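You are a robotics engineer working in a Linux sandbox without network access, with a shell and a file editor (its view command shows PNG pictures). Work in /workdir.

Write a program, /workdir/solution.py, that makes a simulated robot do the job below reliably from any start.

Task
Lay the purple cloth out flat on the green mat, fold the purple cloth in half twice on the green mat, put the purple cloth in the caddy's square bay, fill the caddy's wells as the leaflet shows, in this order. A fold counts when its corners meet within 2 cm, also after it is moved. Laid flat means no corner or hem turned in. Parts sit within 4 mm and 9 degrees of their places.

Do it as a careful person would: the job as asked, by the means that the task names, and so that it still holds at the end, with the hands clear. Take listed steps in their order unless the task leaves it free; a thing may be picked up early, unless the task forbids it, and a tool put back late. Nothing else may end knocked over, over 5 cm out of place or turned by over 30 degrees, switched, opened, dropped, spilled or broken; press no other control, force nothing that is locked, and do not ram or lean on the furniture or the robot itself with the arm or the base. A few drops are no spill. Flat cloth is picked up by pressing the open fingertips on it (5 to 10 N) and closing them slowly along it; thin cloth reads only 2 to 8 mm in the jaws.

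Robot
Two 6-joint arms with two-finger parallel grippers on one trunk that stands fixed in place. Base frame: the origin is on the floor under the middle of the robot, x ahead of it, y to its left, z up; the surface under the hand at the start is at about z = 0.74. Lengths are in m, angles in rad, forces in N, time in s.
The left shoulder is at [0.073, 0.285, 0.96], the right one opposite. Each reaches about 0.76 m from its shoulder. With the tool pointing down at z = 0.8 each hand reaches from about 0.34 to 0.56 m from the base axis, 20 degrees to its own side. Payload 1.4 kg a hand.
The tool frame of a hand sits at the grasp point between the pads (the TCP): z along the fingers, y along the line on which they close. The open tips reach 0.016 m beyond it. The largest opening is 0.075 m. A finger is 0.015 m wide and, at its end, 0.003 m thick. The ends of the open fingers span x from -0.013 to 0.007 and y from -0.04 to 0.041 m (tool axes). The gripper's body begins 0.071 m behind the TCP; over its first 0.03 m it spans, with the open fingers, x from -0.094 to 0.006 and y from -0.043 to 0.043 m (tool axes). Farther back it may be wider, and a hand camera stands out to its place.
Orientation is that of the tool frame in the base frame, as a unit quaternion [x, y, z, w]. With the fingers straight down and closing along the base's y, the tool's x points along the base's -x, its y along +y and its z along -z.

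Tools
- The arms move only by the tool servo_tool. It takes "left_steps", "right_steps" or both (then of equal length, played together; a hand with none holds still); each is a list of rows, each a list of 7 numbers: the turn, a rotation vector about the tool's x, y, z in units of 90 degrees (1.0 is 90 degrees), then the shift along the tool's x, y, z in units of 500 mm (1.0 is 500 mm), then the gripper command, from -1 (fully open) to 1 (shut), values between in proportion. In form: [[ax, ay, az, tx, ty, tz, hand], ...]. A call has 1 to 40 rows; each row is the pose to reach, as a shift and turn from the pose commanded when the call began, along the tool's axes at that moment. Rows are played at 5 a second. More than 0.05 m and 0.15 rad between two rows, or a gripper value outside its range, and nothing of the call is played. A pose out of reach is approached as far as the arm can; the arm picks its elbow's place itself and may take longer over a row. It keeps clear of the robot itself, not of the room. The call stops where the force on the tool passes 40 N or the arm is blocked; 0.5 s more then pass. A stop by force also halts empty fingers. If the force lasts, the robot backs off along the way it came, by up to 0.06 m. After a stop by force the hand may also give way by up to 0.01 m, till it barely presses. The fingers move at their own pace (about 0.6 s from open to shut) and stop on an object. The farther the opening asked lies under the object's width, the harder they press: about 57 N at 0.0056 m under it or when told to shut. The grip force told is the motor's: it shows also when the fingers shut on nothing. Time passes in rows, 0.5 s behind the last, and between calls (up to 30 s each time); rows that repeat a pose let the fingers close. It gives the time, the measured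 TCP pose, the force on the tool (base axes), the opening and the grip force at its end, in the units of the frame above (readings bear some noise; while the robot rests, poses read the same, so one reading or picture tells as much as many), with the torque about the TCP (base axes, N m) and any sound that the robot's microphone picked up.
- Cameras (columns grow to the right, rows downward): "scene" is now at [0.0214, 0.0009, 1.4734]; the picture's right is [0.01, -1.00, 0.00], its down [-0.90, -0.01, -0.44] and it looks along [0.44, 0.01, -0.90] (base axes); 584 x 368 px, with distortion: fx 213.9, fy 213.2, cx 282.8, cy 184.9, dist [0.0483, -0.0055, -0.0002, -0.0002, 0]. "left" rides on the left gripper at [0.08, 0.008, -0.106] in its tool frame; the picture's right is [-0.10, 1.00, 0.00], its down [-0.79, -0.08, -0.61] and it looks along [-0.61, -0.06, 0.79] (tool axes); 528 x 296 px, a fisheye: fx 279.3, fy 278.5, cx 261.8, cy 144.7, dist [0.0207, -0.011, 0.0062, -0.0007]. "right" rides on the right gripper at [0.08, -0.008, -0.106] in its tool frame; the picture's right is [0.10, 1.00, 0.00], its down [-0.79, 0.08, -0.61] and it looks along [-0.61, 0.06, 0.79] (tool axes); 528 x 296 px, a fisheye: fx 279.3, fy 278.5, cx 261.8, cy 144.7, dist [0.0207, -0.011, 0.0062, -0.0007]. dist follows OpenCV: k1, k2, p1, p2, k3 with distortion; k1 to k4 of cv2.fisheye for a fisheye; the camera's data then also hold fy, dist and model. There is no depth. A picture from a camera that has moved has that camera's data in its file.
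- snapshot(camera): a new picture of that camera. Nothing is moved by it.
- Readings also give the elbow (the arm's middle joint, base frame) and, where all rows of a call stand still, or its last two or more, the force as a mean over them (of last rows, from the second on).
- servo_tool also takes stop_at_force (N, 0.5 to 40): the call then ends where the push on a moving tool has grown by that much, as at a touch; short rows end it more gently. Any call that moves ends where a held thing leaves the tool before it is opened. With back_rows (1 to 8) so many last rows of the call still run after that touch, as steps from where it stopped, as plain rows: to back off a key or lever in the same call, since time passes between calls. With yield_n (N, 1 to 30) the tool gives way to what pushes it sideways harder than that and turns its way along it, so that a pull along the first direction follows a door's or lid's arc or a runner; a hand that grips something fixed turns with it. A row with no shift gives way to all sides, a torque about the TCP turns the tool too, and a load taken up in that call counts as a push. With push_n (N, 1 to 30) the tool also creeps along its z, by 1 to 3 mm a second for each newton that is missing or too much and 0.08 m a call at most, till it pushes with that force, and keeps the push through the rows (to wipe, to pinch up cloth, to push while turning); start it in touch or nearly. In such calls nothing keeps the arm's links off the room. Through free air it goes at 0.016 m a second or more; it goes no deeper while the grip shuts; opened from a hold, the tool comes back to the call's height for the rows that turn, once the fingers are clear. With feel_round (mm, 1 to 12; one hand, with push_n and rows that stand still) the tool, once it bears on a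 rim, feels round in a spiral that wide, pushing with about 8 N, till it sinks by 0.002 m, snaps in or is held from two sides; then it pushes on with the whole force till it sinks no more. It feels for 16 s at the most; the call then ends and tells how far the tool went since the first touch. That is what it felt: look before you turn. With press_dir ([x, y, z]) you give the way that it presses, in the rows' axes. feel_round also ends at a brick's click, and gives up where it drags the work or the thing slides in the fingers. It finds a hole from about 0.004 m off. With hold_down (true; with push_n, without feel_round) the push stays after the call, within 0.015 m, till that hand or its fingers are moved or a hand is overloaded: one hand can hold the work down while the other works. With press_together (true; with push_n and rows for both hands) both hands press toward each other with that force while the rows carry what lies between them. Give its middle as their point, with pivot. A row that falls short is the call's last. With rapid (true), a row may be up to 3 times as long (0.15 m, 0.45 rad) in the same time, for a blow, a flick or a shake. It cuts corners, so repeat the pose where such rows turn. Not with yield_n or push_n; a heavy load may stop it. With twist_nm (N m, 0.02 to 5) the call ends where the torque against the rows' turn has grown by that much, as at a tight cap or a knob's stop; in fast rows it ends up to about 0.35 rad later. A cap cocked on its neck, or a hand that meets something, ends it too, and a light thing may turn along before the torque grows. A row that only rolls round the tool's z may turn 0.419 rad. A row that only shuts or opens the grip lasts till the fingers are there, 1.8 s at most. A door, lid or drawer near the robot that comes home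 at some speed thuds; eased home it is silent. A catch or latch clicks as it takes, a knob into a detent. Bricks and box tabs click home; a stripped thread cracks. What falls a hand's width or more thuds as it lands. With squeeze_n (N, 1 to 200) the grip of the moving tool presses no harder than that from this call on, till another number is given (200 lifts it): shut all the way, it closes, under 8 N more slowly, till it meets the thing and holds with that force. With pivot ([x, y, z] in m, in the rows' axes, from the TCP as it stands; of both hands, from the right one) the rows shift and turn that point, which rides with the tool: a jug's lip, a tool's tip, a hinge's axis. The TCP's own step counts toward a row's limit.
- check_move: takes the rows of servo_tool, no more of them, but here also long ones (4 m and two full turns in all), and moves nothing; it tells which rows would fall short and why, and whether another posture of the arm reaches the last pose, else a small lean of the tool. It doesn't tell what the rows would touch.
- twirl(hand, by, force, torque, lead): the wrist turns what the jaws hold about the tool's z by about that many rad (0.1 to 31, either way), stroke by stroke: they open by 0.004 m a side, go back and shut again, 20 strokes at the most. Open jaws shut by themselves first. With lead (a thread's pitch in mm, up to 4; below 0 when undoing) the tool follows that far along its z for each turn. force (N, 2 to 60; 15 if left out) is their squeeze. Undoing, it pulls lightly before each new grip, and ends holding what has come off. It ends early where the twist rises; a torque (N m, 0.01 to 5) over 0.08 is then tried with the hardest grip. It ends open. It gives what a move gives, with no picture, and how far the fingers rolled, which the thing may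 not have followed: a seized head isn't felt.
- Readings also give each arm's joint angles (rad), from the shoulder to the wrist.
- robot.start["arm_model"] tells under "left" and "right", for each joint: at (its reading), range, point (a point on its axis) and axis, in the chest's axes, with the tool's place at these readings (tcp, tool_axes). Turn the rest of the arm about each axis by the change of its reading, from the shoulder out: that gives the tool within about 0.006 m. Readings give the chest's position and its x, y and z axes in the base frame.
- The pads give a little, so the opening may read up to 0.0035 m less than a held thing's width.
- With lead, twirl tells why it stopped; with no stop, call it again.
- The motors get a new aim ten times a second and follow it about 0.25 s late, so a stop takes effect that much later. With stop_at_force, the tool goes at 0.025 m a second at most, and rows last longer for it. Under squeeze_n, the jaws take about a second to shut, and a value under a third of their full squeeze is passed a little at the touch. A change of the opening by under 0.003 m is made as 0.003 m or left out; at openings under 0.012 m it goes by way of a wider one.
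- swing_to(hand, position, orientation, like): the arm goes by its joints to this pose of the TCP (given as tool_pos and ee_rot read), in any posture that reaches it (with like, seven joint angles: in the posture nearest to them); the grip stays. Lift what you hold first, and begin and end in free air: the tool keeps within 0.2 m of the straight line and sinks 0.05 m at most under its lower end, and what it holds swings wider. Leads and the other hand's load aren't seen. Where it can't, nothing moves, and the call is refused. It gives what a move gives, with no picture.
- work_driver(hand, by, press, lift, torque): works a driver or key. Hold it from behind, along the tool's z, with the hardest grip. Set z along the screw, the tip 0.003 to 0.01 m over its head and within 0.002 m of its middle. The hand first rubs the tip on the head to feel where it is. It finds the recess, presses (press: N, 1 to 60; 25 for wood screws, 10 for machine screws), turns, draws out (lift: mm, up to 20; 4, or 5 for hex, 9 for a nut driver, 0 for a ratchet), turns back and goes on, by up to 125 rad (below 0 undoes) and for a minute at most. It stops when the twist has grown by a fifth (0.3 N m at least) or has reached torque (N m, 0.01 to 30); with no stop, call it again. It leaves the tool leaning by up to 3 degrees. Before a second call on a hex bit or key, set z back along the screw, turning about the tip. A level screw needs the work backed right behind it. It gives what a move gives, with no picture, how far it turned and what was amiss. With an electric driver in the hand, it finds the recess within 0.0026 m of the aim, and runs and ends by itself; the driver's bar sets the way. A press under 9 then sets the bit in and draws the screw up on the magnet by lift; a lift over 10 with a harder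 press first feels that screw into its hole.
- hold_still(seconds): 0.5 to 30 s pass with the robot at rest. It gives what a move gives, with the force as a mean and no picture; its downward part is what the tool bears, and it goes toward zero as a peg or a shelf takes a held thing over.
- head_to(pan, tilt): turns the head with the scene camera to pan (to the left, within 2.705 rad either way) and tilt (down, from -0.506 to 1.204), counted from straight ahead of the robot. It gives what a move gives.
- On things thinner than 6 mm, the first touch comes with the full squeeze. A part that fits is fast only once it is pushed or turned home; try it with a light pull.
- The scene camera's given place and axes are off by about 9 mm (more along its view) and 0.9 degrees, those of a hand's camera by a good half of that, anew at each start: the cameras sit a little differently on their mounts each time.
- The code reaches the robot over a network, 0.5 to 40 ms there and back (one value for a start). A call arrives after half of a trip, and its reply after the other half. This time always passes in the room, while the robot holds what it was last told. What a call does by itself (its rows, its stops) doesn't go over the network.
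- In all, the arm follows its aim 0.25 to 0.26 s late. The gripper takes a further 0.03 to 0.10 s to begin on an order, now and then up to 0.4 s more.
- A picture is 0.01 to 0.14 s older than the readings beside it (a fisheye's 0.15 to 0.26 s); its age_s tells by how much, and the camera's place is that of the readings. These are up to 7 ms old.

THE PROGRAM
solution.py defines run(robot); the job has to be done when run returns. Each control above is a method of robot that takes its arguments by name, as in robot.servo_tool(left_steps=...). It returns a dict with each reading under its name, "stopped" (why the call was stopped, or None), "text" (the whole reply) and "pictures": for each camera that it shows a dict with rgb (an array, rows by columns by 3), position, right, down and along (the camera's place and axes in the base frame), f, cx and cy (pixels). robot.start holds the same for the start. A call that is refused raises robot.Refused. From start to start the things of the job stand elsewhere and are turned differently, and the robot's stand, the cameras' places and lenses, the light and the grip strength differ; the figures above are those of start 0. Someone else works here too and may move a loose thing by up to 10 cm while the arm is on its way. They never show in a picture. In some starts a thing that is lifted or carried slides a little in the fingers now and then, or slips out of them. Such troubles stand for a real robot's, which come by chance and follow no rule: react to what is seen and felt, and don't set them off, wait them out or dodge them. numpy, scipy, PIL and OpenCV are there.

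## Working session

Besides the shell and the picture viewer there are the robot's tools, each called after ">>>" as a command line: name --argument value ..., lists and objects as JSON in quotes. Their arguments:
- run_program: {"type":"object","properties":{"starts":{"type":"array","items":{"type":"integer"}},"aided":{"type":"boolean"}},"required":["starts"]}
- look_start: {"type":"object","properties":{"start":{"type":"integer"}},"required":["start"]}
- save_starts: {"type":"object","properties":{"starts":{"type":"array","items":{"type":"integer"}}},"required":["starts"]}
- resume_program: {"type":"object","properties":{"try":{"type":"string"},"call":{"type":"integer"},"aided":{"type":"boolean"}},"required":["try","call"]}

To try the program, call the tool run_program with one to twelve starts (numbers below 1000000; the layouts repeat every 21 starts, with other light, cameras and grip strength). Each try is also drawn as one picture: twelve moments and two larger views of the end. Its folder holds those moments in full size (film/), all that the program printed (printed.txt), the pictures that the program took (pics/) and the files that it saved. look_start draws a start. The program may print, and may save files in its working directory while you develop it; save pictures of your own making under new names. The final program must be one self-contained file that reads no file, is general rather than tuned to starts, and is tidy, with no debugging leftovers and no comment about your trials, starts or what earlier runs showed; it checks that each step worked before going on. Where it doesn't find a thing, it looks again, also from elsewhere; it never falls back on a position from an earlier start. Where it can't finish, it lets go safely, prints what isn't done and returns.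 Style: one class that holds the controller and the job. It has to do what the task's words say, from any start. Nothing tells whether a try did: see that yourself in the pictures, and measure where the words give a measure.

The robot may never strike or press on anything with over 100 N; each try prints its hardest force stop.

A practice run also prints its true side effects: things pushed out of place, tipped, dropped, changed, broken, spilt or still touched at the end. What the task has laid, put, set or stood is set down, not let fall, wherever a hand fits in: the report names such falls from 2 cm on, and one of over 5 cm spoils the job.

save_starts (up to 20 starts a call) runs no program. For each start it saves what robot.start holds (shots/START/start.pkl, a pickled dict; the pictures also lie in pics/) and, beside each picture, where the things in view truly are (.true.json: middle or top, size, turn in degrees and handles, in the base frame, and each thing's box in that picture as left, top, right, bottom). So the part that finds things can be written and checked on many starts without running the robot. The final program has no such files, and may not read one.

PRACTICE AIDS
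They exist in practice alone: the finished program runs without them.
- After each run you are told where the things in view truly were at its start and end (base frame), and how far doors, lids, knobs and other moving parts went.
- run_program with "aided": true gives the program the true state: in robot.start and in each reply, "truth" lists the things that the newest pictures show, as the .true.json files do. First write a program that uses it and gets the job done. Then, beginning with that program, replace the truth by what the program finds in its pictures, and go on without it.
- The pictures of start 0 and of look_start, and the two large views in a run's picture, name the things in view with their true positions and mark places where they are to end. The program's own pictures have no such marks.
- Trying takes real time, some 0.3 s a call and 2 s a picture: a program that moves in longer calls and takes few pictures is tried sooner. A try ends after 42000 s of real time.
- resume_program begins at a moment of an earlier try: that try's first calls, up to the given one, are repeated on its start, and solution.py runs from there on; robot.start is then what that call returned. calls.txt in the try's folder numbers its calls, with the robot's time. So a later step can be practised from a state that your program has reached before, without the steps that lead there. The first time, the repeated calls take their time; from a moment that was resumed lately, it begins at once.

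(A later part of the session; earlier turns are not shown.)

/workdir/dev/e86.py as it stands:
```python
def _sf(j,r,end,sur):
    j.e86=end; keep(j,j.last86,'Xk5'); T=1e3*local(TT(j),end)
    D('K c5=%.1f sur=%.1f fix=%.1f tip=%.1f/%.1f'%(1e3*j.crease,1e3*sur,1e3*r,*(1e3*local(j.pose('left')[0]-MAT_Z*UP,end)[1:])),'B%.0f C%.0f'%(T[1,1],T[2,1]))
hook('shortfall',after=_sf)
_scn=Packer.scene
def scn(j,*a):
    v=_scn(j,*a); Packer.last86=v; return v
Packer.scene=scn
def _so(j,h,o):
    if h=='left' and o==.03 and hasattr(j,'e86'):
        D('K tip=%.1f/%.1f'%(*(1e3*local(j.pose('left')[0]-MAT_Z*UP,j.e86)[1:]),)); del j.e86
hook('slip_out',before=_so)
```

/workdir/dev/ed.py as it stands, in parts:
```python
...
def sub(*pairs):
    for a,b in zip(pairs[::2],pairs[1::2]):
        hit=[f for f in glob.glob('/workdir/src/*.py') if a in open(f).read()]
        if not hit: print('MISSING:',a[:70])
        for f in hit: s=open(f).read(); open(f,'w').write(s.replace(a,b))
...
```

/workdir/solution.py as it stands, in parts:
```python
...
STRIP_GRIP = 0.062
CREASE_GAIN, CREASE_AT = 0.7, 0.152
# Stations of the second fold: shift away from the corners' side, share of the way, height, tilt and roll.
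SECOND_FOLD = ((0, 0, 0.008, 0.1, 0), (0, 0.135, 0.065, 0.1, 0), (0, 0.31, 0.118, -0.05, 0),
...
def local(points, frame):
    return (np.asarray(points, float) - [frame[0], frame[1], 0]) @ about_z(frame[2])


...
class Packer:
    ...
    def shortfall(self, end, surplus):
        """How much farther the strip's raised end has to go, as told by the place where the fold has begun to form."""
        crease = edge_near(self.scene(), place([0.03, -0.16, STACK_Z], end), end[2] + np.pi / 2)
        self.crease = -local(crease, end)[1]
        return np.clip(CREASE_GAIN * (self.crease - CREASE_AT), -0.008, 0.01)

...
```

```bash
cd /workdir && python3 - <<'Q'
import sys; sys.path.insert(0,'dev')
from ed import *
sub('''        self.crease = -local(crease, end)[1]
        return np.clip(CREASE_GAIN * (self.crease - CREASE_AT), -0.008, 0.01)''','''        return np.clip(0.7 * (-local(crease, end)[1] - 0.152), -0.008, 0.01)''','CREASE_GAIN, CREASE_AT = 0.7, 0.152\n','')
s=open('dev/e86.py').read().replace('1e3*j.crease','1e3*(r/.7+.152)'); open('dev/e86.py','w').write(s)
Q
./mk.sh; cp solution.py safe_219.py; wc solution.py; cat src/p3_ctl.py; cat src/p6_job.py src/tail.py
```

```text
  2075  14351 118181 solution.py

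class Packer:
    """Controls the two arms and does the job with them."""

    def __init__(self, robot):
        self.robot = robot
        self.reply = robot.start
        self.command = {hand: self.joints(hand) for hand in SIDE}
        self.adrift = set(SIDE)
        self.opening = {hand: FULL_OPENING for hand in SIDE}
        self.errors = {hand: np.zeros(len(ARM_SPREAD)) for hand in SIDE}
        self.mount = {hand: camera_on_tool(hand, np.zeros(6)) for hand in SIDE}
        self.sightings = {hand: [] for hand in SIDE}
        self.scene_change = np.zeros(6)
        self.pan = self.gaze = None
        self.mat = self.sheet = None
        self.caddy = None
        self.folds = 0
        self.poses, self.held = {}, {}
        self.seated, self.lost = [], {}

    # ---- Moving the arms ---------------------------------------------------------------
    def read_pose(self, hand):
        return (np.array(self.reply[hand + "_tool_pos"], float),
                Rotation.from_quat(self.reply[hand + "_ee_rot"]).as_matrix())

    def joints(self, hand):
        return inverse(hand, self.read_pose(hand))[0]

    def pose(self, hand):
        """The true place of the fingertips and the tool's true axes, as far as they are known."""
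        point, axes = true_pose(hand, self.joints(hand), self.errors[hand])
        return point + axes @ TIP, axes

    def width(self, hand):
        return self.reply[hand + "_gripper_width"]

    def solve(self, hand, pose):
        """The joint readings at which the fingertips are truly at `pose`, and the reach left over."""
        goal = reading = pose[0] - pose[1] @ TIP, pose[1]
        for _ in range(3):
            q = inverse(hand, reading)[0]
            read, true = forward(hand, q), true_pose(hand, q, self.errors[hand])
            reading = goal[0] + read[0] - true[0], read[1] @ true[1].T @ goal[1]
        return inverse(hand, reading)

    def reach(self, hand, tip, axes, spare=0.08, give=0.0):
        """The pose with the fingertips at `tip` that the arm can take with the least change of `axes`.

        Where no axes will do, the tips may fall short by up to `give`.
        """
        q = self.solve(hand, (tip, axes))[0]
        read, true = forward(hand, q), true_pose(hand, q, self.errors[hand])
        across, stretch = towards(bearing(hand, tip) - np.pi / 2), unit(np.cross(axes[:, 2], tip - arm_base(hand)))
        for lean, hinge in product(np.arange(0, 1.5, 0.02), (stretch, -across, across, towards(np.pi / 2))):
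            trial = turn(lean * hinge) @ axes
            for _ in range(2):
                q, margin = inverse(hand, (tip - trial @ TIP + read[0] - true[0], read[1] @ true[1].T @ trial))
                trial = trial @ about_z(SIDE[hand] * (q[5] - np.clip(q[5], -MOST_ROLL, MOST_ROLL)))
            if margin > spare - 0.05 and self.solve(hand, (tip, trial))[1] > spare:
                return tip, trial
        if give > 0:
            return self.reach(hand, tip + 0.006 * unit(arm_base(hand) + [0.3, 0, 0] - tip), axes, spare, give - 0.006)
        raise Trouble(f"the {hand} hand cannot reach {np.round(tip, 2).tolist()}")

    def choose(self, hand, options, opening, moved=(), room=(-1, 0.004)):
        """The cheapest of these options (cost, poses, ...) whose poses the arm reaches with room for fingers and hand."""
        for option in sorted(options, key=lambda option: option[0]):
            if all(inverse(hand, (pose[0] - pose[1] @ TIP, pose[1]))[1] > -0.2 and self.solve(hand, pose)[1] > 0.1
                   and np.greater(self.clearance(pose, opening, moved), room).all() for pose in option[1]):
                return option[1:]
        raise Trouble(f"the {hand} hand has no pose with enough room")

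    def play(self, commands, openings=None, **options):
        """Plays equally long lists of joint commands. Tells whether they ran to their end."""
        count = len(next(iter(commands.values())))
        table = {hand: np.c_[np.r_[[self.command[hand]], rows],
                             np.r_[self.opening[hand],
                                   np.broadcast_to((openings or {}).get(hand, self.opening[hand]), count)]]
                 for hand, rows in commands.items()}

        def rows_at(hand, times):
            rows = np.array([np.interp(times, np.arange(count + 1), column) for column in table[hand].T]).T
            return rows, [forward(hand, row)[:2] for row in rows]

        times = np.arange(count + 1.0)
        for limits in ((0.047, 0.142), (0.049, 0.147), (0.049, 0.147)):
            sizes = np.max([[stride(a, b, *limits) for a, b in zip(poses, poses[1:])]
                            for _, poses in (rows_at(hand, times) for hand in table)], 0)
            times = np.concatenate([[0]] + [np.linspace(a, b, int(size) + 2)[1:] for a, b, size in zip(times, times[1:], sizes)])
        for chunk in np.array_split(times[1:], (len(times) + 38) // 40):
            steps = {}
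            for hand in table:
                (point, axes, _), (rows, poses) = forward(hand, self.command[hand]), rows_at(hand, chunk)
                steps[hand + "_steps"] = [np.r_[turn_of(axes.T @ pose[1]) / (np.pi / 2), axes.T @ (pose[0] - point) / 0.5,
                                                np.clip(1 - 2 * row[6] / FULL_OPENING, -1, 1)].tolist() for row, pose in zip(rows, poses)]
                self.command[hand], self.opening[hand] = rows[-1, :6], rows[-1, 6]
            self.reply = self.robot.servo_tool(**steps, **options)
            cut_short = self.reply["stopped"] or any("out of reach" in key for key in self.reply)
            if cut_short or "push_n" in options:
                self.command.update({hand: self.joints(hand) for hand in commands})
                self.adrift |= set(commands)
            if cut_short:
                return False
        return True

    def drive(self, paths, openings=None, rest=0, **options):
        """Takes the joints along their paths, leading each by as much as its friction holds it back."""
        commands = {}
        for hand, path in paths.items():
            last = self.joints(hand)
            lead, commands[hand] = self.command[hand] - last, []
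            limits = np.clip(lead, -1.7 * JOINT_LAG, -JOINT_LAG), np.clip(lead, JOINT_LAG, 1.7 * JOINT_LAG)
            for q in list(path) + [path[-1]] * rest:
                lead, last = np.clip(lead + 3 * (q - last), *limits), q
                commands[hand].append(q + lead)
        return self.play(commands, openings, **options)

    def follow(self, routes, step=0.03, openings=None, rest=0, adapt=False, **options):
        """Moves the fingertips in straight lines, the hands passing their n-th poses together.

        With `adapt` the hands lean and roll away from the given axes where their reach calls for it.
        """
        paths, last = {hand: [] for hand in routes}, {hand: self.pose(hand) for hand in routes}
        for stage in zip(*routes.values()):
            goals = dict(zip(routes, stage))
            count = 1 + int(max(stride(last[hand], goals[hand], step, min(0.12, 6 * step)) for hand in goals))
            for hand, goal in goals.items():
                poses = [between(last[hand], goal, (i + 1) / count) for i in range(count)]
                paths[hand] += [self.solve(hand, self.reach(hand, *pose, give=0.03) if adapt else pose)[0]
                                for pose in poses]
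            last = goals
        return self.drive(paths, openings, rest, **options)

    def swing(self, goals, openings=None, rest=0):
        """Moves the hands through free air, each joint turning evenly."""
        ends = {hand: (self.joints(hand), self.solve(hand, goal)[0]) for hand, goal in goals.items()}
        count = 1
        for hand in goals:
            poses = [forward(hand, q)[:2] for q in np.linspace(*ends[hand], 9)]
            count = max(count, 1 + int(8 * max(stride(a, b, 0.045, 0.135) for a, b in zip(poses, poses[1:]))))
        return self.drive({hand: np.linspace(*ends[hand], count + 1)[1:] for hand in goals}, openings, rest)

    def settle(self, goals, tolerance=0.0015, tries=3):
        """Works off what the joints' friction leaves between the fingertips and their goal points, unless something holds them up."""
        for _ in range(tries):
            commands = {}
            for hand, goal in goals.items():
                miss, (point, axes), q = goal - self.pose(hand)[0], self.read_pose(hand), self.joints(hand)
                if np.linalg.norm(miss) > tolerance and unit(miss) @ self.reply[hand + "_force"] > -12:
                    change = inverse(hand, (point + miss, axes))[0] - q
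                    slack = np.maximum(JOINT_LAG - np.sign(change) * (self.command[hand] - q), 0)
                    commands[hand] = [self.command[hand] + change + 0.8 * slack * np.clip(change / 0.002, -1, 1)]
            if not commands or not self.play(commands):
                return

    def press(self, hands, force=7.0):
        """Lowers fingertips that are about to touch till they bear on what lies under them."""
        heights = {hand: np.inf for hand in hands}
        for _ in range(8):
            commands = {}
            for hand, before in heights.items():
                heights[hand], push = self.pose(hand)[0][2], self.reply[hand + "_force"][2]
                if push < force or (push < 2 * force and before - heights[hand] > 0.0012):
                    point, axes, _ = forward(hand, self.command[hand])
                    depth = np.clip(0.0015 * (force - push), 0.003, 0.008)
                    commands[hand] = [inverse(hand, (point - depth * UP, axes))[0]]
            if not commands or not self.play(commands):
                return

    def grip(self, openings, rows=1, **options):
        widths = {hand: np.linspace(self.opening[hand], end, rows + 1)[1:] for hand, end in openings.items()}
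        return (self.play({hand: [self.command[hand]] * rows for hand in openings}, widths, **options)
                or self.play({hand: [self.command[hand]] for hand in openings}, openings, **options))

    def rise(self, *hands, z=0.9):
        """Lifts the hands clear, and there pins down any command that a stop has left unknown."""
        poses = {hand: self.pose(hand) for hand in hands}
        routes = {hand: [(at_height(tip, z), axes)] for hand, (tip, axes) in poses.items() if tip[2] < z - 0.01}
        if routes:
            self.follow(routes, 0.03, adapt=True)
        for hand in sorted(self.adrift & set(hands)):
            q = self.joints(hand)
            with suppress(self.robot.Refused):
                self.reply = self.robot.swing_to(
                    hand=hand, position=list(self.reply[hand + "_tool_pos"]),
                    orientation=list(self.reply[hand + "_ee_rot"]), like=list(self.reply[hand + "_joint angles"]))
                self.command[hand] = q
                self.adrift.remove(hand)

    def park(self, *hands):
        """Takes the hands out of the scene camera's sight."""
        hands = hands or tuple(SIDE)
        self.rise(*hands)
        self.swing({hand: (arm_base(hand) + [0.02, 0.23 * SIDE[hand], 0.015], tool_axes(1.48 * SIDE[hand], 0.1))
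                    for hand in hands}, {hand: FULL_OPENING for hand in hands})

    # ---- Looking -----------------------------------------------------------------------
    def snapshot(self, camera):
        view = make_view(self.robot.snapshot(camera=camera)["pictures"][camera])
        if camera in SIDE:
            read_axes = view.pose[1] @ camera_on_tool(camera, np.zeros(6))[1].T
            view.joints, view.opening = inverse(camera, (self.read_pose(camera)[0], read_axes))[0], self.width(camera)
        return view

    def landmarks(self, eye, things):
        edges = mat_edges(self.mat) if "mat" in things else []
        if "caddy" in things and np.linalg.norm(eye[:2] - self.caddy[:2]) < 0.42:
            edges += caddy_edges(self.caddy, eye, self.seated)
        return edges

    def turn_head(self, pan):
        if pan != self.pan:
            self.robot.head_to(pan=float(pan), tilt=1.0)
            self.reply, self.pan = self.robot.hold_still(seconds=0.5), pan

    def scene(self, aside=0.0):
        """A picture from the head, registered on the mat."""
        self.turn_head(self.gaze + aside)
        view = self.snapshot("scene")
        given = view.pose

        def pose_for(change):
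            return compose(given, nudged((np.zeros(3), np.eye(3)), self.scene_change + change))

        change, _, count = fit_edges(view, pose_for, lambda eye: mat_edges(self.mat),
                                     np.array([0.002] * 3 + [0.004] * 3), (4, 2.5))
        view.pose = pose_for(change if count > 30 else np.zeros(6))
        return view

    def look(self, hand, things=("mat", "caddy")):
        """A picture from a resting hand, registered on the edges of these things."""
        self.reply = self.robot.hold_still(seconds=0.5)
        view = self.snapshot(hand)
        self.register(hand, view, things)
        return view

    def register(self, hand, view, things, coarse=False):
        """Finds the hand's true pose from its picture, and learns the arm's errors from it."""
        mount = self.mount[hand]
        tool, fingers = true_pose(hand, view.joints, self.errors[hand]), hand_mask(view, mount, view.opening)
        view.pose = compose(tool, mount)
        view.hidden = np.max([fingers] + [part_mask(view, part, compose(tool, (foot + TIP, axes))) for part, (foot, axes) in self.held.items()]
                             + [part_mask(view, part, pose) / 2 for part, pose in self.poses.items() if part not in self.held], 0)
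        spread, reaches, rings = np.array([0.003] * 3 + [0.007] * 3), (7, 4, 2.5), 1 if "mat" in things else 2
        if coarse:
            spread, reaches, rings = np.array([0.015] * 3 + [0.05] * 3), (45, 30, 18, 10, 6, 3, 2.5), 0
        change, weight, view.support = search_edges(view, lambda change: compose(nudged(tool, change), mount),
                                                    lambda eye: self.landmarks(eye, things), spread, reaches, rings)
        view.tool, view.hidden = nudged(tool, change), fingers
        view.pose = compose(view.tool, mount)
        if view.support >= 25:
            certainty = np.linalg.inv(4 * np.linalg.inv(weight + np.diag(spread ** -2.0) / 50)
                                      + np.diag([0.0008] * 3 + [0.002] * 3) ** 2)
            self.sightings[hand].append((view.joints, view.tool, np.linalg.cholesky(certainty).T))
            self.fit_arm(hand)

    def fit_arm(self, hand):
        """Fits the arm's errors to its sightings, most closely in postures like the last one."""
        errors, last = self.errors[hand], self.sightings[hand][-1][0]
        for _ in range(3):
            slopes, misses = [np.diag(1 / ARM_SPREAD)], [-errors / ARM_SPREAD]
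            for q, seen, weight in self.sightings[hand][-40:]:
                pose, slope = true_pose(hand, q, errors, slopes=True)
                miss = weight @ np.r_[seen[0] - pose[0], turn_of(seen[1] @ pose[1].T)]
                trust = 1 / np.sqrt(1 + miss @ miss / 12) / np.hypot(1, np.linalg.norm(q - last) / 0.3)
                slopes.append(trust * weight @ slope)
                misses.append(trust * miss)
            errors = errors + np.linalg.lstsq(np.concatenate(slopes), np.concatenate(misses), rcond=None)[0]
        self.errors[hand] = errors

    def viewpoint(self, hand, target, away=0.3, roll=0.0, lowest=0.865, slant=0.0):
        """A reachable pose from which the hand's camera sees `target` just clear of the fingertips."""
        facing, (eye, lens) = bearing(hand, target), self.mount[hand]
        sight, options = unit(lens @ [0, -0.27, 1]), []
        for swivel, lean in product((0, 0.5, -0.5, 1, -1), np.arange(-0.7, 0.75, 0.05)):
            axes = tool_axes(facing, lean, roll + swivel)
            cost = abs(np.arccos(-(axes @ sight)[2]) - slant) + abs(swivel)
            options += [(cost + 3 * extra, (target - axes @ (eye + (away + extra) * sight - TIP), axes))
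                        for extra in np.arange(0, 0.2, 0.02)]
        for _, pose in sorted(options, key=lambda option: option[0]):
            if pose[0][2] >= lowest and distance(hand, pose[0]) > 0.15 and inverse(hand, (pose[0] - pose[1] @ TIP, pose[1]))[1] > 0.25:
                return pose
        raise Trouble(f"the {hand} hand cannot look at {np.round(target, 2).tolist()}")

    def find_mat(self):
        """Turns the head till the mat is found, then centres it between mat and caddy."""
        for pan in (0.0, 0.6, -0.6):
            self.turn_head(pan)
            view = self.snapshot("scene")
            steps = np.arange(-1.0, 1.0, 0.004)
            points = grid((0, 0, 0), steps[steps > 0.05], steps, MAT_Z)
            green = cv2.morphologyEx((sample(view.green, project(view, points)) > 0.5).astype(np.uint8),
                                     cv2.MORPH_OPEN, np.ones((5, 5), np.uint8))
            count, labels, stats, _ = cv2.connectedComponentsWithStats(green)
            if count < 2 or stats[1:, 4].max() * 0.004 ** 2 < 0.08:
                continue
            patch = points[labels == 1 + stats[1:, 4].argmax()]
            yaw = wrap(np.radians(cv2.minAreaRect(patch[:, :2].astype(np.float32))[2]), np.pi / 2)
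            square = local(patch, (0, 0, yaw))
            middle = place([square[:, 0].max() - MAT_HALF, square[:, 1].min() + MAT_HALF, 0], (0, 0, yaw))
            self.mat = np.r_[middle[:2], yaw]
            self.gaze = heading(place([0, -0.2, TABLE_Z], self.mat))
            self.turn_head(self.gaze)
            view = self.snapshot("scene")
            given, frame = view.pose, self.mat

            def pose_for(change):
                eye, axes = compose(given, nudged((np.zeros(3), np.eye(3)), change))
                moved = frame + change[6:]
                return place(local(eye, moved), frame), about_z(-change[8]) @ axes

            change, _, count = fit_edges(view, pose_for, lambda eye: mat_edges(frame),
                                         np.array([0.007] * 3 + [0.01] * 3 + [0.05, 0.05, 0.1]), (12, 7, 4, 2.5))
            if count > 60:
                self.mat, self.scene_change = frame + change[6:], change[:6]
                return
        raise Trouble("the green mat is not to be seen")

    def calibrate(self, hand):
        """Learns how the camera sits on the hand and how the arm errs, from views of the mat."""
        corner = place([-0.08, -0.1 if hand == "left" else -0.22, MAT_Z], self.mat)
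        shots = [(corner, 0.36, 0.0, 0.6), (corner, 0.36, 1.0, 0.6), (corner, 0.36, -1.0, 0.6),
                 (place([0.18, -0.2, MAT_Z], self.mat), 0.3, 0.0, 0.8),
                 (place([0.16, 0.16 if hand == "left" else -0.2, MAT_Z], self.mat), 0.3, 0.5 * SIDE[hand], 0.5),
                 (place([-0.15, -0.2, MAT_Z], self.mat), 0.3, -0.4, 0.3)]
        views = []
        for target, away, roll, slant in shots:
            with suppress(Trouble):
                pose = self.viewpoint(hand, target, away, roll, 0.885, slant)
                self.swing({hand: pose}, {hand: 0.0 if len(views) % 2 else FULL_OPENING}, rest=2)
                views.append(self.snapshot(hand))
        shift, spread = np.zeros(6), np.array([0.004] * 3 + [0.006] * 3)
        for reach in (22, 12, 6, 3, 2):
            matches = [(view, *match_edges(view, finger_edges(view.opening), reach, camera_on_tool(hand, shift)))
                       for view in views]

            def misfit(trial):
                mount = camera_on_tool(hand, trial)
                return np.concatenate([((project(view, points, mount) - pixels) * normals).sum(1) * 4 / reach
                                       for view, points, pixels, normals in matches] + [trial / spread])

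            shift = least_squares(misfit, shift, loss="soft_l1", x_scale=spread).x
        self.mount[hand] = camera_on_tool(hand, shift)
        for coarse in (True, True, False):
            self.sightings[hand] = []
            for view in views:
                self.register(hand, view, ("mat",), coarse)
        if len(self.sightings[hand]) < 3:
            raise Trouble(f"the {hand} hand's camera does not find the mat")

    # ---- The job -----------------------------------------------------------------------
    def get_bearings(self):
        self.park()
        self.find_mat()
        for hand in SIDE:
            self.calibrate(hand)
            self.park(hand)
        self.survey_table()
        self.sheet = self.best_place([CLOTH_SIDE / 2] * 2, self.sheet_strains)

    def let_go(self):
        """Sets down whatever the hands still hold, and takes them out of the way."""
        for part in list(self.held):
            tip, axes = self.carrying_pose(part, spot_under(part, self.poses[part]), self.pose("right")[1])
            self.rise("right")
            self.follow({"right": [(at_height(tip, 0.9), axes), (tip, axes)]}, 0.015, adapt=True)
            self.release_part(part)
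        self.put_down_cloth()

    def work(self):
        """Does the steps in their order, and says which of them are not done."""
        steps = [(self.get_bearings, "finding the things"), (self.pack_cloth, "folding and stowing the cloth"),
                 (self.fill_wells, "filling the wells")]
        try:
            while steps:
                steps[0][0]()
                del steps[0]
        except (Trouble, self.robot.Refused) as trouble:
            print(f"Not done: {', '.join(name for _, name in steps)} ({trouble}).")
        with suppress(Trouble, self.robot.Refused):
            self.let_go()


def run(robot):
    Packer(robot).work()
```

```bash
cd /workdir && cat src/p5_parts.py
```

```text
    # ---- Filling the wells -------------------------------------------------------------
    def plan_hold(self, part, foot, height, lean, play, dips=(0,)):
        """The roomiest pose in which the right hand holds a part that stands at `foot`, and tilts it by one of `dips`."""
        opening, facing, options = 2 * (part.radius + play), bearing("right", foot), []
        moved = {part: (foot, np.eye(3))}
        for swivel, dip in product(np.arange(-1.8, 1.81, 0.15), dips):
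            tip, axes = holding_pose(foot, height, facing + swivel, lean)
            q, margin = self.solve("right", (tip, axes))
            if margin > 0.1:
                tilt = turn(dip * np.cross(UP, axes[:, 1]))
                poses = [(tip, axes)] + [(foot + tilt @ (tip - foot) + lift, tilt @ axes)
                                         for lift in (0.012 * UP, 0.035 * UP + 0.008 * towards(facing))]
                fingers, body = np.min([self.clearance(pose, opening, moved) for pose in poses[:2]], 0)
                lacks = np.maximum([abs(swivel), 0.008 - fingers, 0.02 - body, 0.03 - gap_to_robot(poses[0]), 1.0 - q[2]], 0)
                cost = lacks @ [0.15, 60, 30, 30, 2]
                options.append((cost, poses, cost, dip))
        poses, cost, dip = self.choose("right", options, opening, moved, (0.002, 0.004))
        return SimpleNamespace(cost=cost, pose=poses[0], axes=poses[0][1], side=np.sign(dip) * poses[0][1][:, 1])

    def plan_move(self, part):
        """How the right hand takes a loose part, and how it sets it into its well."""
        heights = [(0, 0.034), (0.2, 0.6 * part.height), (0.6, part.height - 0.005)][:1 if part.profile is TIN else 3]
        grips = sorted((extra + abs(lean - 0.2), height, lean) for extra, height in heights for lean in np.arange(0, 1.01, 0.1))
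        least, best = np.inf, None
        for cost, height, lean in grips:
            if cost < least:
                with suppress(Trouble):
                    seating = self.plan_hold(part, self.well(part) + 0.003 * UP, height, lean, 0.004, (DIP, -DIP))
                    taking = self.plan_hold(part, self.poses[part][0], height, lean, 0.01)
                    if cost + taking.cost + seating.cost < least:
                        least, best = cost + taking.cost + seating.cost, (taking, seating)
        if best is None:
            raise Trouble(f"the hand has no way to move the {part.name}")
        return best

    def spot_part(self, part, views, within, headings, limit):
        """Looks for a loose part round its last place, and refines its pose. Tells whether it was found."""
        pose = self.poses[part]
        for half, step in ((within, 0.004), (0.004, 0.001)):
            spot, steps = spot_under(part, pose), np.arange(-half, half + step / 2, step)
            spots = self.resting(part, grid((*spot[:2], 0), steps, steps, 0).reshape(-1, 3))
            misfits, feet, postures = part_guesses(views, part, spots, headings)
            posture, best = np.unravel_index(misfits.argmin(), misfits.shape)
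            pose = feet[posture][best], postures[posture]
            headings = heading(pose[1][:, 2]) + np.arange(-0.2, 0.21, 0.05) if posture else ()
        found = misfits.min() < limit - 0.06 * bool(posture)
        if found:
            self.poses[part] = pose
            if np.linalg.norm(pose[0] - self.well(part)) < 0.004:
                self.seated.append(part)
            elif not posture:
                self.poses[part] = fit_part(views[-1], part, pose, [0.002] * 2 + [1e-4] * 4, 0.003)
        return found

    def inspect_part(self, part):
        """Looks at a loose part as the hand will come to it and, unless it plainly stands there, from above."""
        hand, (eye, lens), spot, views = "right", self.mount["right"], spot_under(part, self.poses[part]), []
        self.rise(hand, z=0.875)
        if self.stands(part):
            with suppress(Trouble):
                axes = self.plan_move(part)[0].axes
                ray, offset = axes @ lens @ [0, -0.4, 1], axes @ (eye - TIP)
                tip = spot + ray * (0.865 + offset[2] - spot[2]) / ray[2] - offset
                tip[0] += max(SHOULDER_PLATE[1][0] + 0.02 - tip[0] - offset[0], 0) * (tip[1] + offset[1] > SHOULDER_PLATE[0][1])
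                self.swing({hand: self.reach(hand, tip, axes)}, {hand: FULL_OPENING})
                views.append(self.look(hand))
                if self.spot_part(part, views, 0.016, (), 0.4):
                    return
        self.swing({hand: self.viewpoint(hand, spot, 0.27, 0.8 * np.sign(self.mat[2] - bearing(hand, spot)), 0.875, 0.25)},
                   {hand: FULL_OPENING})
        if not self.spot_part(part, views + [self.look(hand)], 0.056, np.arange(0, 6.2, 0.3), 0.56):
            self.lose(part, spot)
            raise Trouble(f"the {part.name} is not where it was seen")

    def stands(self, part):
        return self.poses[part][1][2, 2] > 0.5

    def grasp_part(self, part, tip, axes, play=0.01):
        """Comes down round a part and shuts the fingers, which draws it to their middle."""
        hand, (foot, posture), opening = "right", self.poses[part], 2 * (part.radius + play)
        self.follow({hand: [(at_height(tip, foot[2] + 0.115), axes)]}, openings={hand: opening}, adapt=True)
        self.touch_down({hand: (tip, axes)}, 0, foot[2] + max(part.height * posture[2, 2], part.radius) + 0.012 - tip[2])
        self.settle({hand: tip}, 0.0015, 2)
        self.grip({hand: 0.0}, squeeze_n=200)
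        if not part.radius < self.width(hand) + 0.004 < 2 * part.radius + 0.01:
            self.grip({hand: opening})
            self.lose(part, spot_under(part, self.poses[part]))
            raise Trouble(f"the fingers missed the {part.name}")
        tip, axes = self.pose(hand)
        axis = unit(posture[:, 2] @ axes * [1, 0, 1])
        self.held = {part: ((foot - tip) @ axes * [1, 0, 1], about_y(np.arctan2(axis[0], axis[2])))}

    def free_spots(self, part):
        """The spots on the table that leave most room round a part and are handy for the right arm."""
        spots = self.table_spots(0.025)
        gaps = [gap_to_part(spots, other, pose) for other, pose in self.poses.items() if other is not part]
        gaps += [gap_to_box(local(spots, self.caddy)[:, :2], -CADDY_HALF - [0.1, 0], CADDY_HALF),
                 *(local(spots, self.mat)[:, :2] + [0.26, 0.72]).T]
        strain = np.abs(np.linalg.norm((spots - arm_base("right"))[:, :2], axis=1) - 0.38)
        return spots[np.argsort(strain - 4 * np.minimum(np.min(gaps, 0), 0.09))[:12]]

    def plan_aside(self, part):
        """The poses in which the hand takes a part and stands it on a free spot, or at least lays it there more handily."""
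        (foot, posture), spots = self.poses[part], self.free_spots(part)
        slants = (0.2, 0.4, 0.6, 0.8) if self.stands(part) else (0.95, 1.05, 0.85, 1.15, 1.57, 1.35, 1.8, 2.0, 2.2)
        for play, share, slant, side in product((0.01, 0.004), (0.58, 0.85, 0.3), slants, (1, -1)):
            options, lean, opening, height = [], side * slant, 2 * (part.radius + play), max(share * part.height, 0.026)
            sideways = holding_pose(np.zeros(3), height, np.pi * (lean < 0), lean)
            with suppress(Trouble):
                first = (self.plan_hold(part, foot, height, lean, play).pose if self.stands(part) else
                         compose((foot + 0.002 * UP, lying_axes(heading(posture[:, 2]))), sideways))
                self.choose("right", [(0, [first, (first[0] + 0.06 * UP, first[1])])], opening, {part: (foot, posture)}, (0, 0.004))
                for (cost, spot), swivel in product(enumerate(spots), np.arange(-3, 3.1, 0.3)):
                    angle = bearing("right", spot) + swivel
                    bed = spot + part.radius * UP + part.height / 2 * towards(angle), lying_axes(angle + np.pi)
                    pose = holding_pose(spot, height, angle, lean) if slant < 1.2 else compose(bed, sideways)
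                    options.append((0.1 * cost + abs(swivel), [pose, (pose[0] + 0.08 * UP, pose[1])]))
                return first, self.choose("right", options, opening, {part: (foot - UP, posture)}, (0.01, 0.008))[0][0], play
        raise Trouble(f"the hand has no way to set the {part.name} aside")

    def set_aside(self, part):
        """Stands a part that has fallen over, or is in the way, on a free spot of the table."""
        first, last, play = self.plan_aside(part)
        self.swing({"right": self.reach("right", at_height(first[0], 0.88), first[1])})
        self.grasp_part(part, *first, play)
        self.carry_part(part, [(at_height(first[0], 0.87), first[1])])
        self.swing({"right": self.reach("right", at_height(last[0], 0.9), last[1])})
        self.carry_part(part, [(last[0] + 0.025 * UP, last[1])])
        self.follow({"right": [(last[0] - 0.002 * UP, last[1])]}, 0.005)
        self.release_part(part)

    def held_foot(self, part):
        return compose(self.pose("right"), self.held[part])[0]

    def carrying_pose(self, part, foot, axes, tilt=np.zeros(3)):
        """The pose, with about these axes, that has the held part's foot at `foot` and its top tilted as given."""
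        held = self.held[part]
        axes = turn(np.cross(axes @ held[1][:, 2], unit(UP + tilt))) @ axes
        return foot - axes @ held[0], axes

    def carrying_height(self, part, axes):
        """How high the held part's foot has to be for it and the hand to pass over all that is on the way to its well."""
        start, end = self.pose("right"), self.carrying_pose(part, at_height(self.well(part), self.held_foot(part)[2]), axes)
        for lift in np.arange(0.045, 0.12, 0.01):
            gaps = []
            for share in np.linspace(0, 1, 20):
                pose = nudged(between(start, end, share), np.r_[lift * UP, 0, 0, 0])
                foot, posture = compose(pose, self.held[part])
                gaps += self.clearance(pose, self.width("right"), {part: (foot - UP, posture)})
                gaps += [gap_to_part(foot + part.radius * np.array([towards(angle) for angle in range(19)]), other, there).min()
                         for other, there in self.poses.items() if other is not part]
            if min(gaps) > 0.014:
                break
        return self.held_foot(part)[2] + lift

    def carry_part(self, part, route):
        done = self.follow({"right": route}, 0.015, adapt=True)
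        if not done:
            self.reply = self.robot.hold_still(seconds=1.0)
        if self.width("right") < 0.008:
            self.poses[part] = self.resting(part, self.held_foot(part)[None])[0], np.eye(3)
            self.held = {}
            self.lose(part)
            raise Trouble(f"the {part.name} slipped out of the fingers")
        return done

    def release_part(self, part):
        tip, axes = self.pose("right")
        self.poses[part] = compose((tip, axes), self.held.pop(part))
        self.grip({"right": self.width("right") + 0.01})
        self.follow({"right": [(at_height(tip, self.poses[part][0][2] + part.height + 0.025), axes)]}, 0.015, adapt=True)

    def line_up(self, part, grasp):
        """Looks at the held part and its well together. Gives the well's place as the arm reckons it."""
        view = self.look("right", ("caddy",))
        tool = view.tool[0] + view.tool[1] @ TIP, view.tool[1]
        for other in self.seated:
            if np.linalg.norm(self.well(other) - view.pose[0]) < np.linalg.norm(self.well(part) - view.pose[0]):
                view.hidden = np.maximum(view.hidden, part_mask(view, other, self.poses[other]))
        foot, axes = fit_part(view, part, compose(tool, grasp), [0.002, 0.001, 0.0004, 0.005, 0.005, 1e-4], 0.003)
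        self.held[part] = tool[1].T @ (foot - tool[0]), tool[1].T @ axes
        return self.held_foot(part) + self.well(part) - foot

    def dip_part(self, part, well, seating):
        """Dips the tilted part's low edge into the well, which centres it, and rights it on the way down."""
        def pose(offset, height, tilt, across=0.0):
            foot = well + offset * seating.side + across * np.cross(seating.side, UP) + height * UP
            return self.carrying_pose(part, foot, seating.axes, tilt * seating.side)

        start = pose(-0.0015, 0.024 + DIP * part.radius, DIP)
        self.follow({"right": [start]}, 0.004)
        if self.pose("right")[0][2] > start[0][2] + 0.01:
            return False
        self.settle({"right": start[0]}, 0.001)
        spirals = [[(radius * np.sin(angle) * 0.7, radius * np.cos(angle)) for angle in np.arange(0, 7, 1.05)] + [(0, 0)]
                   for radius in (0.005, 0.009)]
        for stage, enough in (([(-0.0015, 0.018, DIP), (0.0015, 0.014, DIP), (0.001, 0.009, DIP)], 0.0125),
                              ([(0, 0.005, 0), (0, -0.001, 0)], 0.007)):
            for stations in [stage] + [[(offset, *stage[-1][1:], across) for offset, across in spiral] for spiral in spirals]:
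                self.follow({"right": [pose(*station) for station in stations]}, 0.003 if stations is stage else 0.005)
                if self.held_foot(part)[2] - well[2] < enough:
                    break
            else:
                return False
        return True

    def seat_part(self, part):
        """Sets a standing part into its well, or back where it stood if it will not go in."""
        taking, seating = self.plan_move(part)
        self.grasp_part(part, *taking.pose)
        (tip, axes), well, grasp, high = self.pose("right"), self.well(part), self.held[part], self.carrying_height(part, seating.axes)
        lifted = tip + (high - self.held_foot(part)[2]) * UP, axes
        route = [lifted, self.carrying_pose(part, at_height(well, high), seating.axes)]
        for across in (0, 0.004, -0.004, 0):
            if not self.carry_part(part, route + [self.carrying_pose(part, well + 0.037 * UP, seating.axes, DIP * seating.side)]):
                break
            route, well = [], self.line_up(part, grasp)
            if self.dip_part(part, well + across * np.cross(seating.side, UP), seating):
                self.release_part(part)
                return
        # The part may have slid down in the fingers, so it goes back higher and is set down by touch.
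        self.rise("right", z=lifted[0][2] + 0.028)
        self.carry_part(part, [(lifted[0] + 0.028 * UP, axes), (tip + 0.035 * UP, axes)])
        self.press(["right"])
        self.release_part(part)
        self.measure_caddy()
        raise Trouble(f"the {part.name} did not go into its well")

    def check_well(self, part):
        """Makes sure that the part that was just let go stands on the floor of its well."""
        self.poses[part] = self.well(part), np.eye(3)
        self.spot_part(part, [self.look("right", ("caddy",))], 0.012, (), 0.56)
        if part not in self.seated:
            self.lose(part)
            raise Trouble(f"the {part.name} does not stand in its well")

    def slide_caddy(self, shift):
        """Slides the caddy by the tin in its nearest well."""
        hand, tin, holds = "right", next(part for part in PARTS if part.well == 0), []
        self.measure_caddy()
        for lean in np.arange(0, 1.01, 0.1):
            with suppress(Trouble):
                hold = self.plan_hold(tin, self.well(tin), 0.0375, lean, 0.006)
                holds.append((hold.cost + lean, [hold.pose, (hold.pose[0] + shift + 0.03 * unit(shift), hold.axes)]))
        tip, axes = self.choose(hand, holds, FULL_OPENING, room=(-1, -1))[0][0]
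        self.hover({hand: (tip, axes)}, FULL_OPENING, rise=0.09)
        self.look(hand, ("caddy",))
        self.grasp_part(tin, tip, axes, 0.006)
        self.seated.remove(tin)
        for _ in range(18):
            left = (tip + shift - self.pose(hand)[0]) @ unit(shift)
            if left < 0.004 or np.linalg.norm(self.reply[hand + "_force"]) > 28 or self.width(hand) < tin.radius:
                break
            goal = tip + shift - max(left - 0.015, 0) * unit(shift) + 0.003 * UP
            self.play({hand: self.command[hand] + np.outer([0.3, 0.6, 0.9], self.solve(hand, (goal, axes))[0] - self.joints(hand))})
        self.play({hand: np.linspace(self.command[hand], self.joints(hand), 4)[1:]})
        self.caddy[:2] += (self.held_foot(tin) - self.well(tin))[:2]
        self.release_part(tin)
        self.measure_caddy()
        self.hover({hand: (tip + shift, self.reach(hand, tip + shift, tool_axes(bearing(hand, tip), 0.2))[1])}, FULL_OPENING, rise=0.1)
        self.check_well(tin)

    def room_before_caddy(self):
        """How far the caddy can be drawn towards the robot, and the loose part that stops it."""
        front = outline(np.c_[CADDY_HALF * [[-1, -1.1], [-1, 1.1]], [0.75, 0.75]], 0.004, closed=False)[0]
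        for room, part in product(np.arange(0, 0.12, 0.002), self.loose()):
            if gap_to_part(place(front - [room, 0, 0], self.caddy), part, self.poses[part]).min() < 0.01 + 0.15 * room:
                break
        return room, part

    def advance(self, part):
        """Takes the next step towards seating a part; a well at the arm's limit is first drawn nearer."""
        excess = distance("right", self.well(part)) - (0.62 if part.profile is TIN else 0.65)
        room, nearest = self.room_before_caddy()
        far = excess > 0.025 and any(other.well == 0 for other in self.seated)
        if far and room > excess - 0.015:
            self.slide_caddy(-min(room, excess) * towards(self.caddy[2]))
            return
        part = nearest if far else part
        self.inspect_part(part)
        if part in self.seated:
            return
        if far or not self.stands(part):
            self.set_aside(part)
        else:
            self.seat_part(part)
            self.check_well(part)

    def fill_wells(self):
        """Seats the parts step by step as the leaflet shows; within a step, the one with the nearer well first."""
        tries, home = [], at_height(self.caddy, 0)
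        while self.loose():
            self.survey_table()
            part = min(self.loose(), key=lambda part: (part.step, tries.count(part) // 3, distance("right", self.well(part))))
            if tries.count(part) > 11:
                raise Trouble(f"the {part.name} could not be put into its well")
            tries.append(part)
            try:
                self.advance(part)
            except Trouble as trouble:
                print(f"Trying again, as {trouble}.")
        for _ in range(3):
            shift = home - at_height(self.caddy, 0)
            if np.linalg.norm(shift) > 0.035:
                self.slide_caddy(shift - 0.02 * unit(shift))
```

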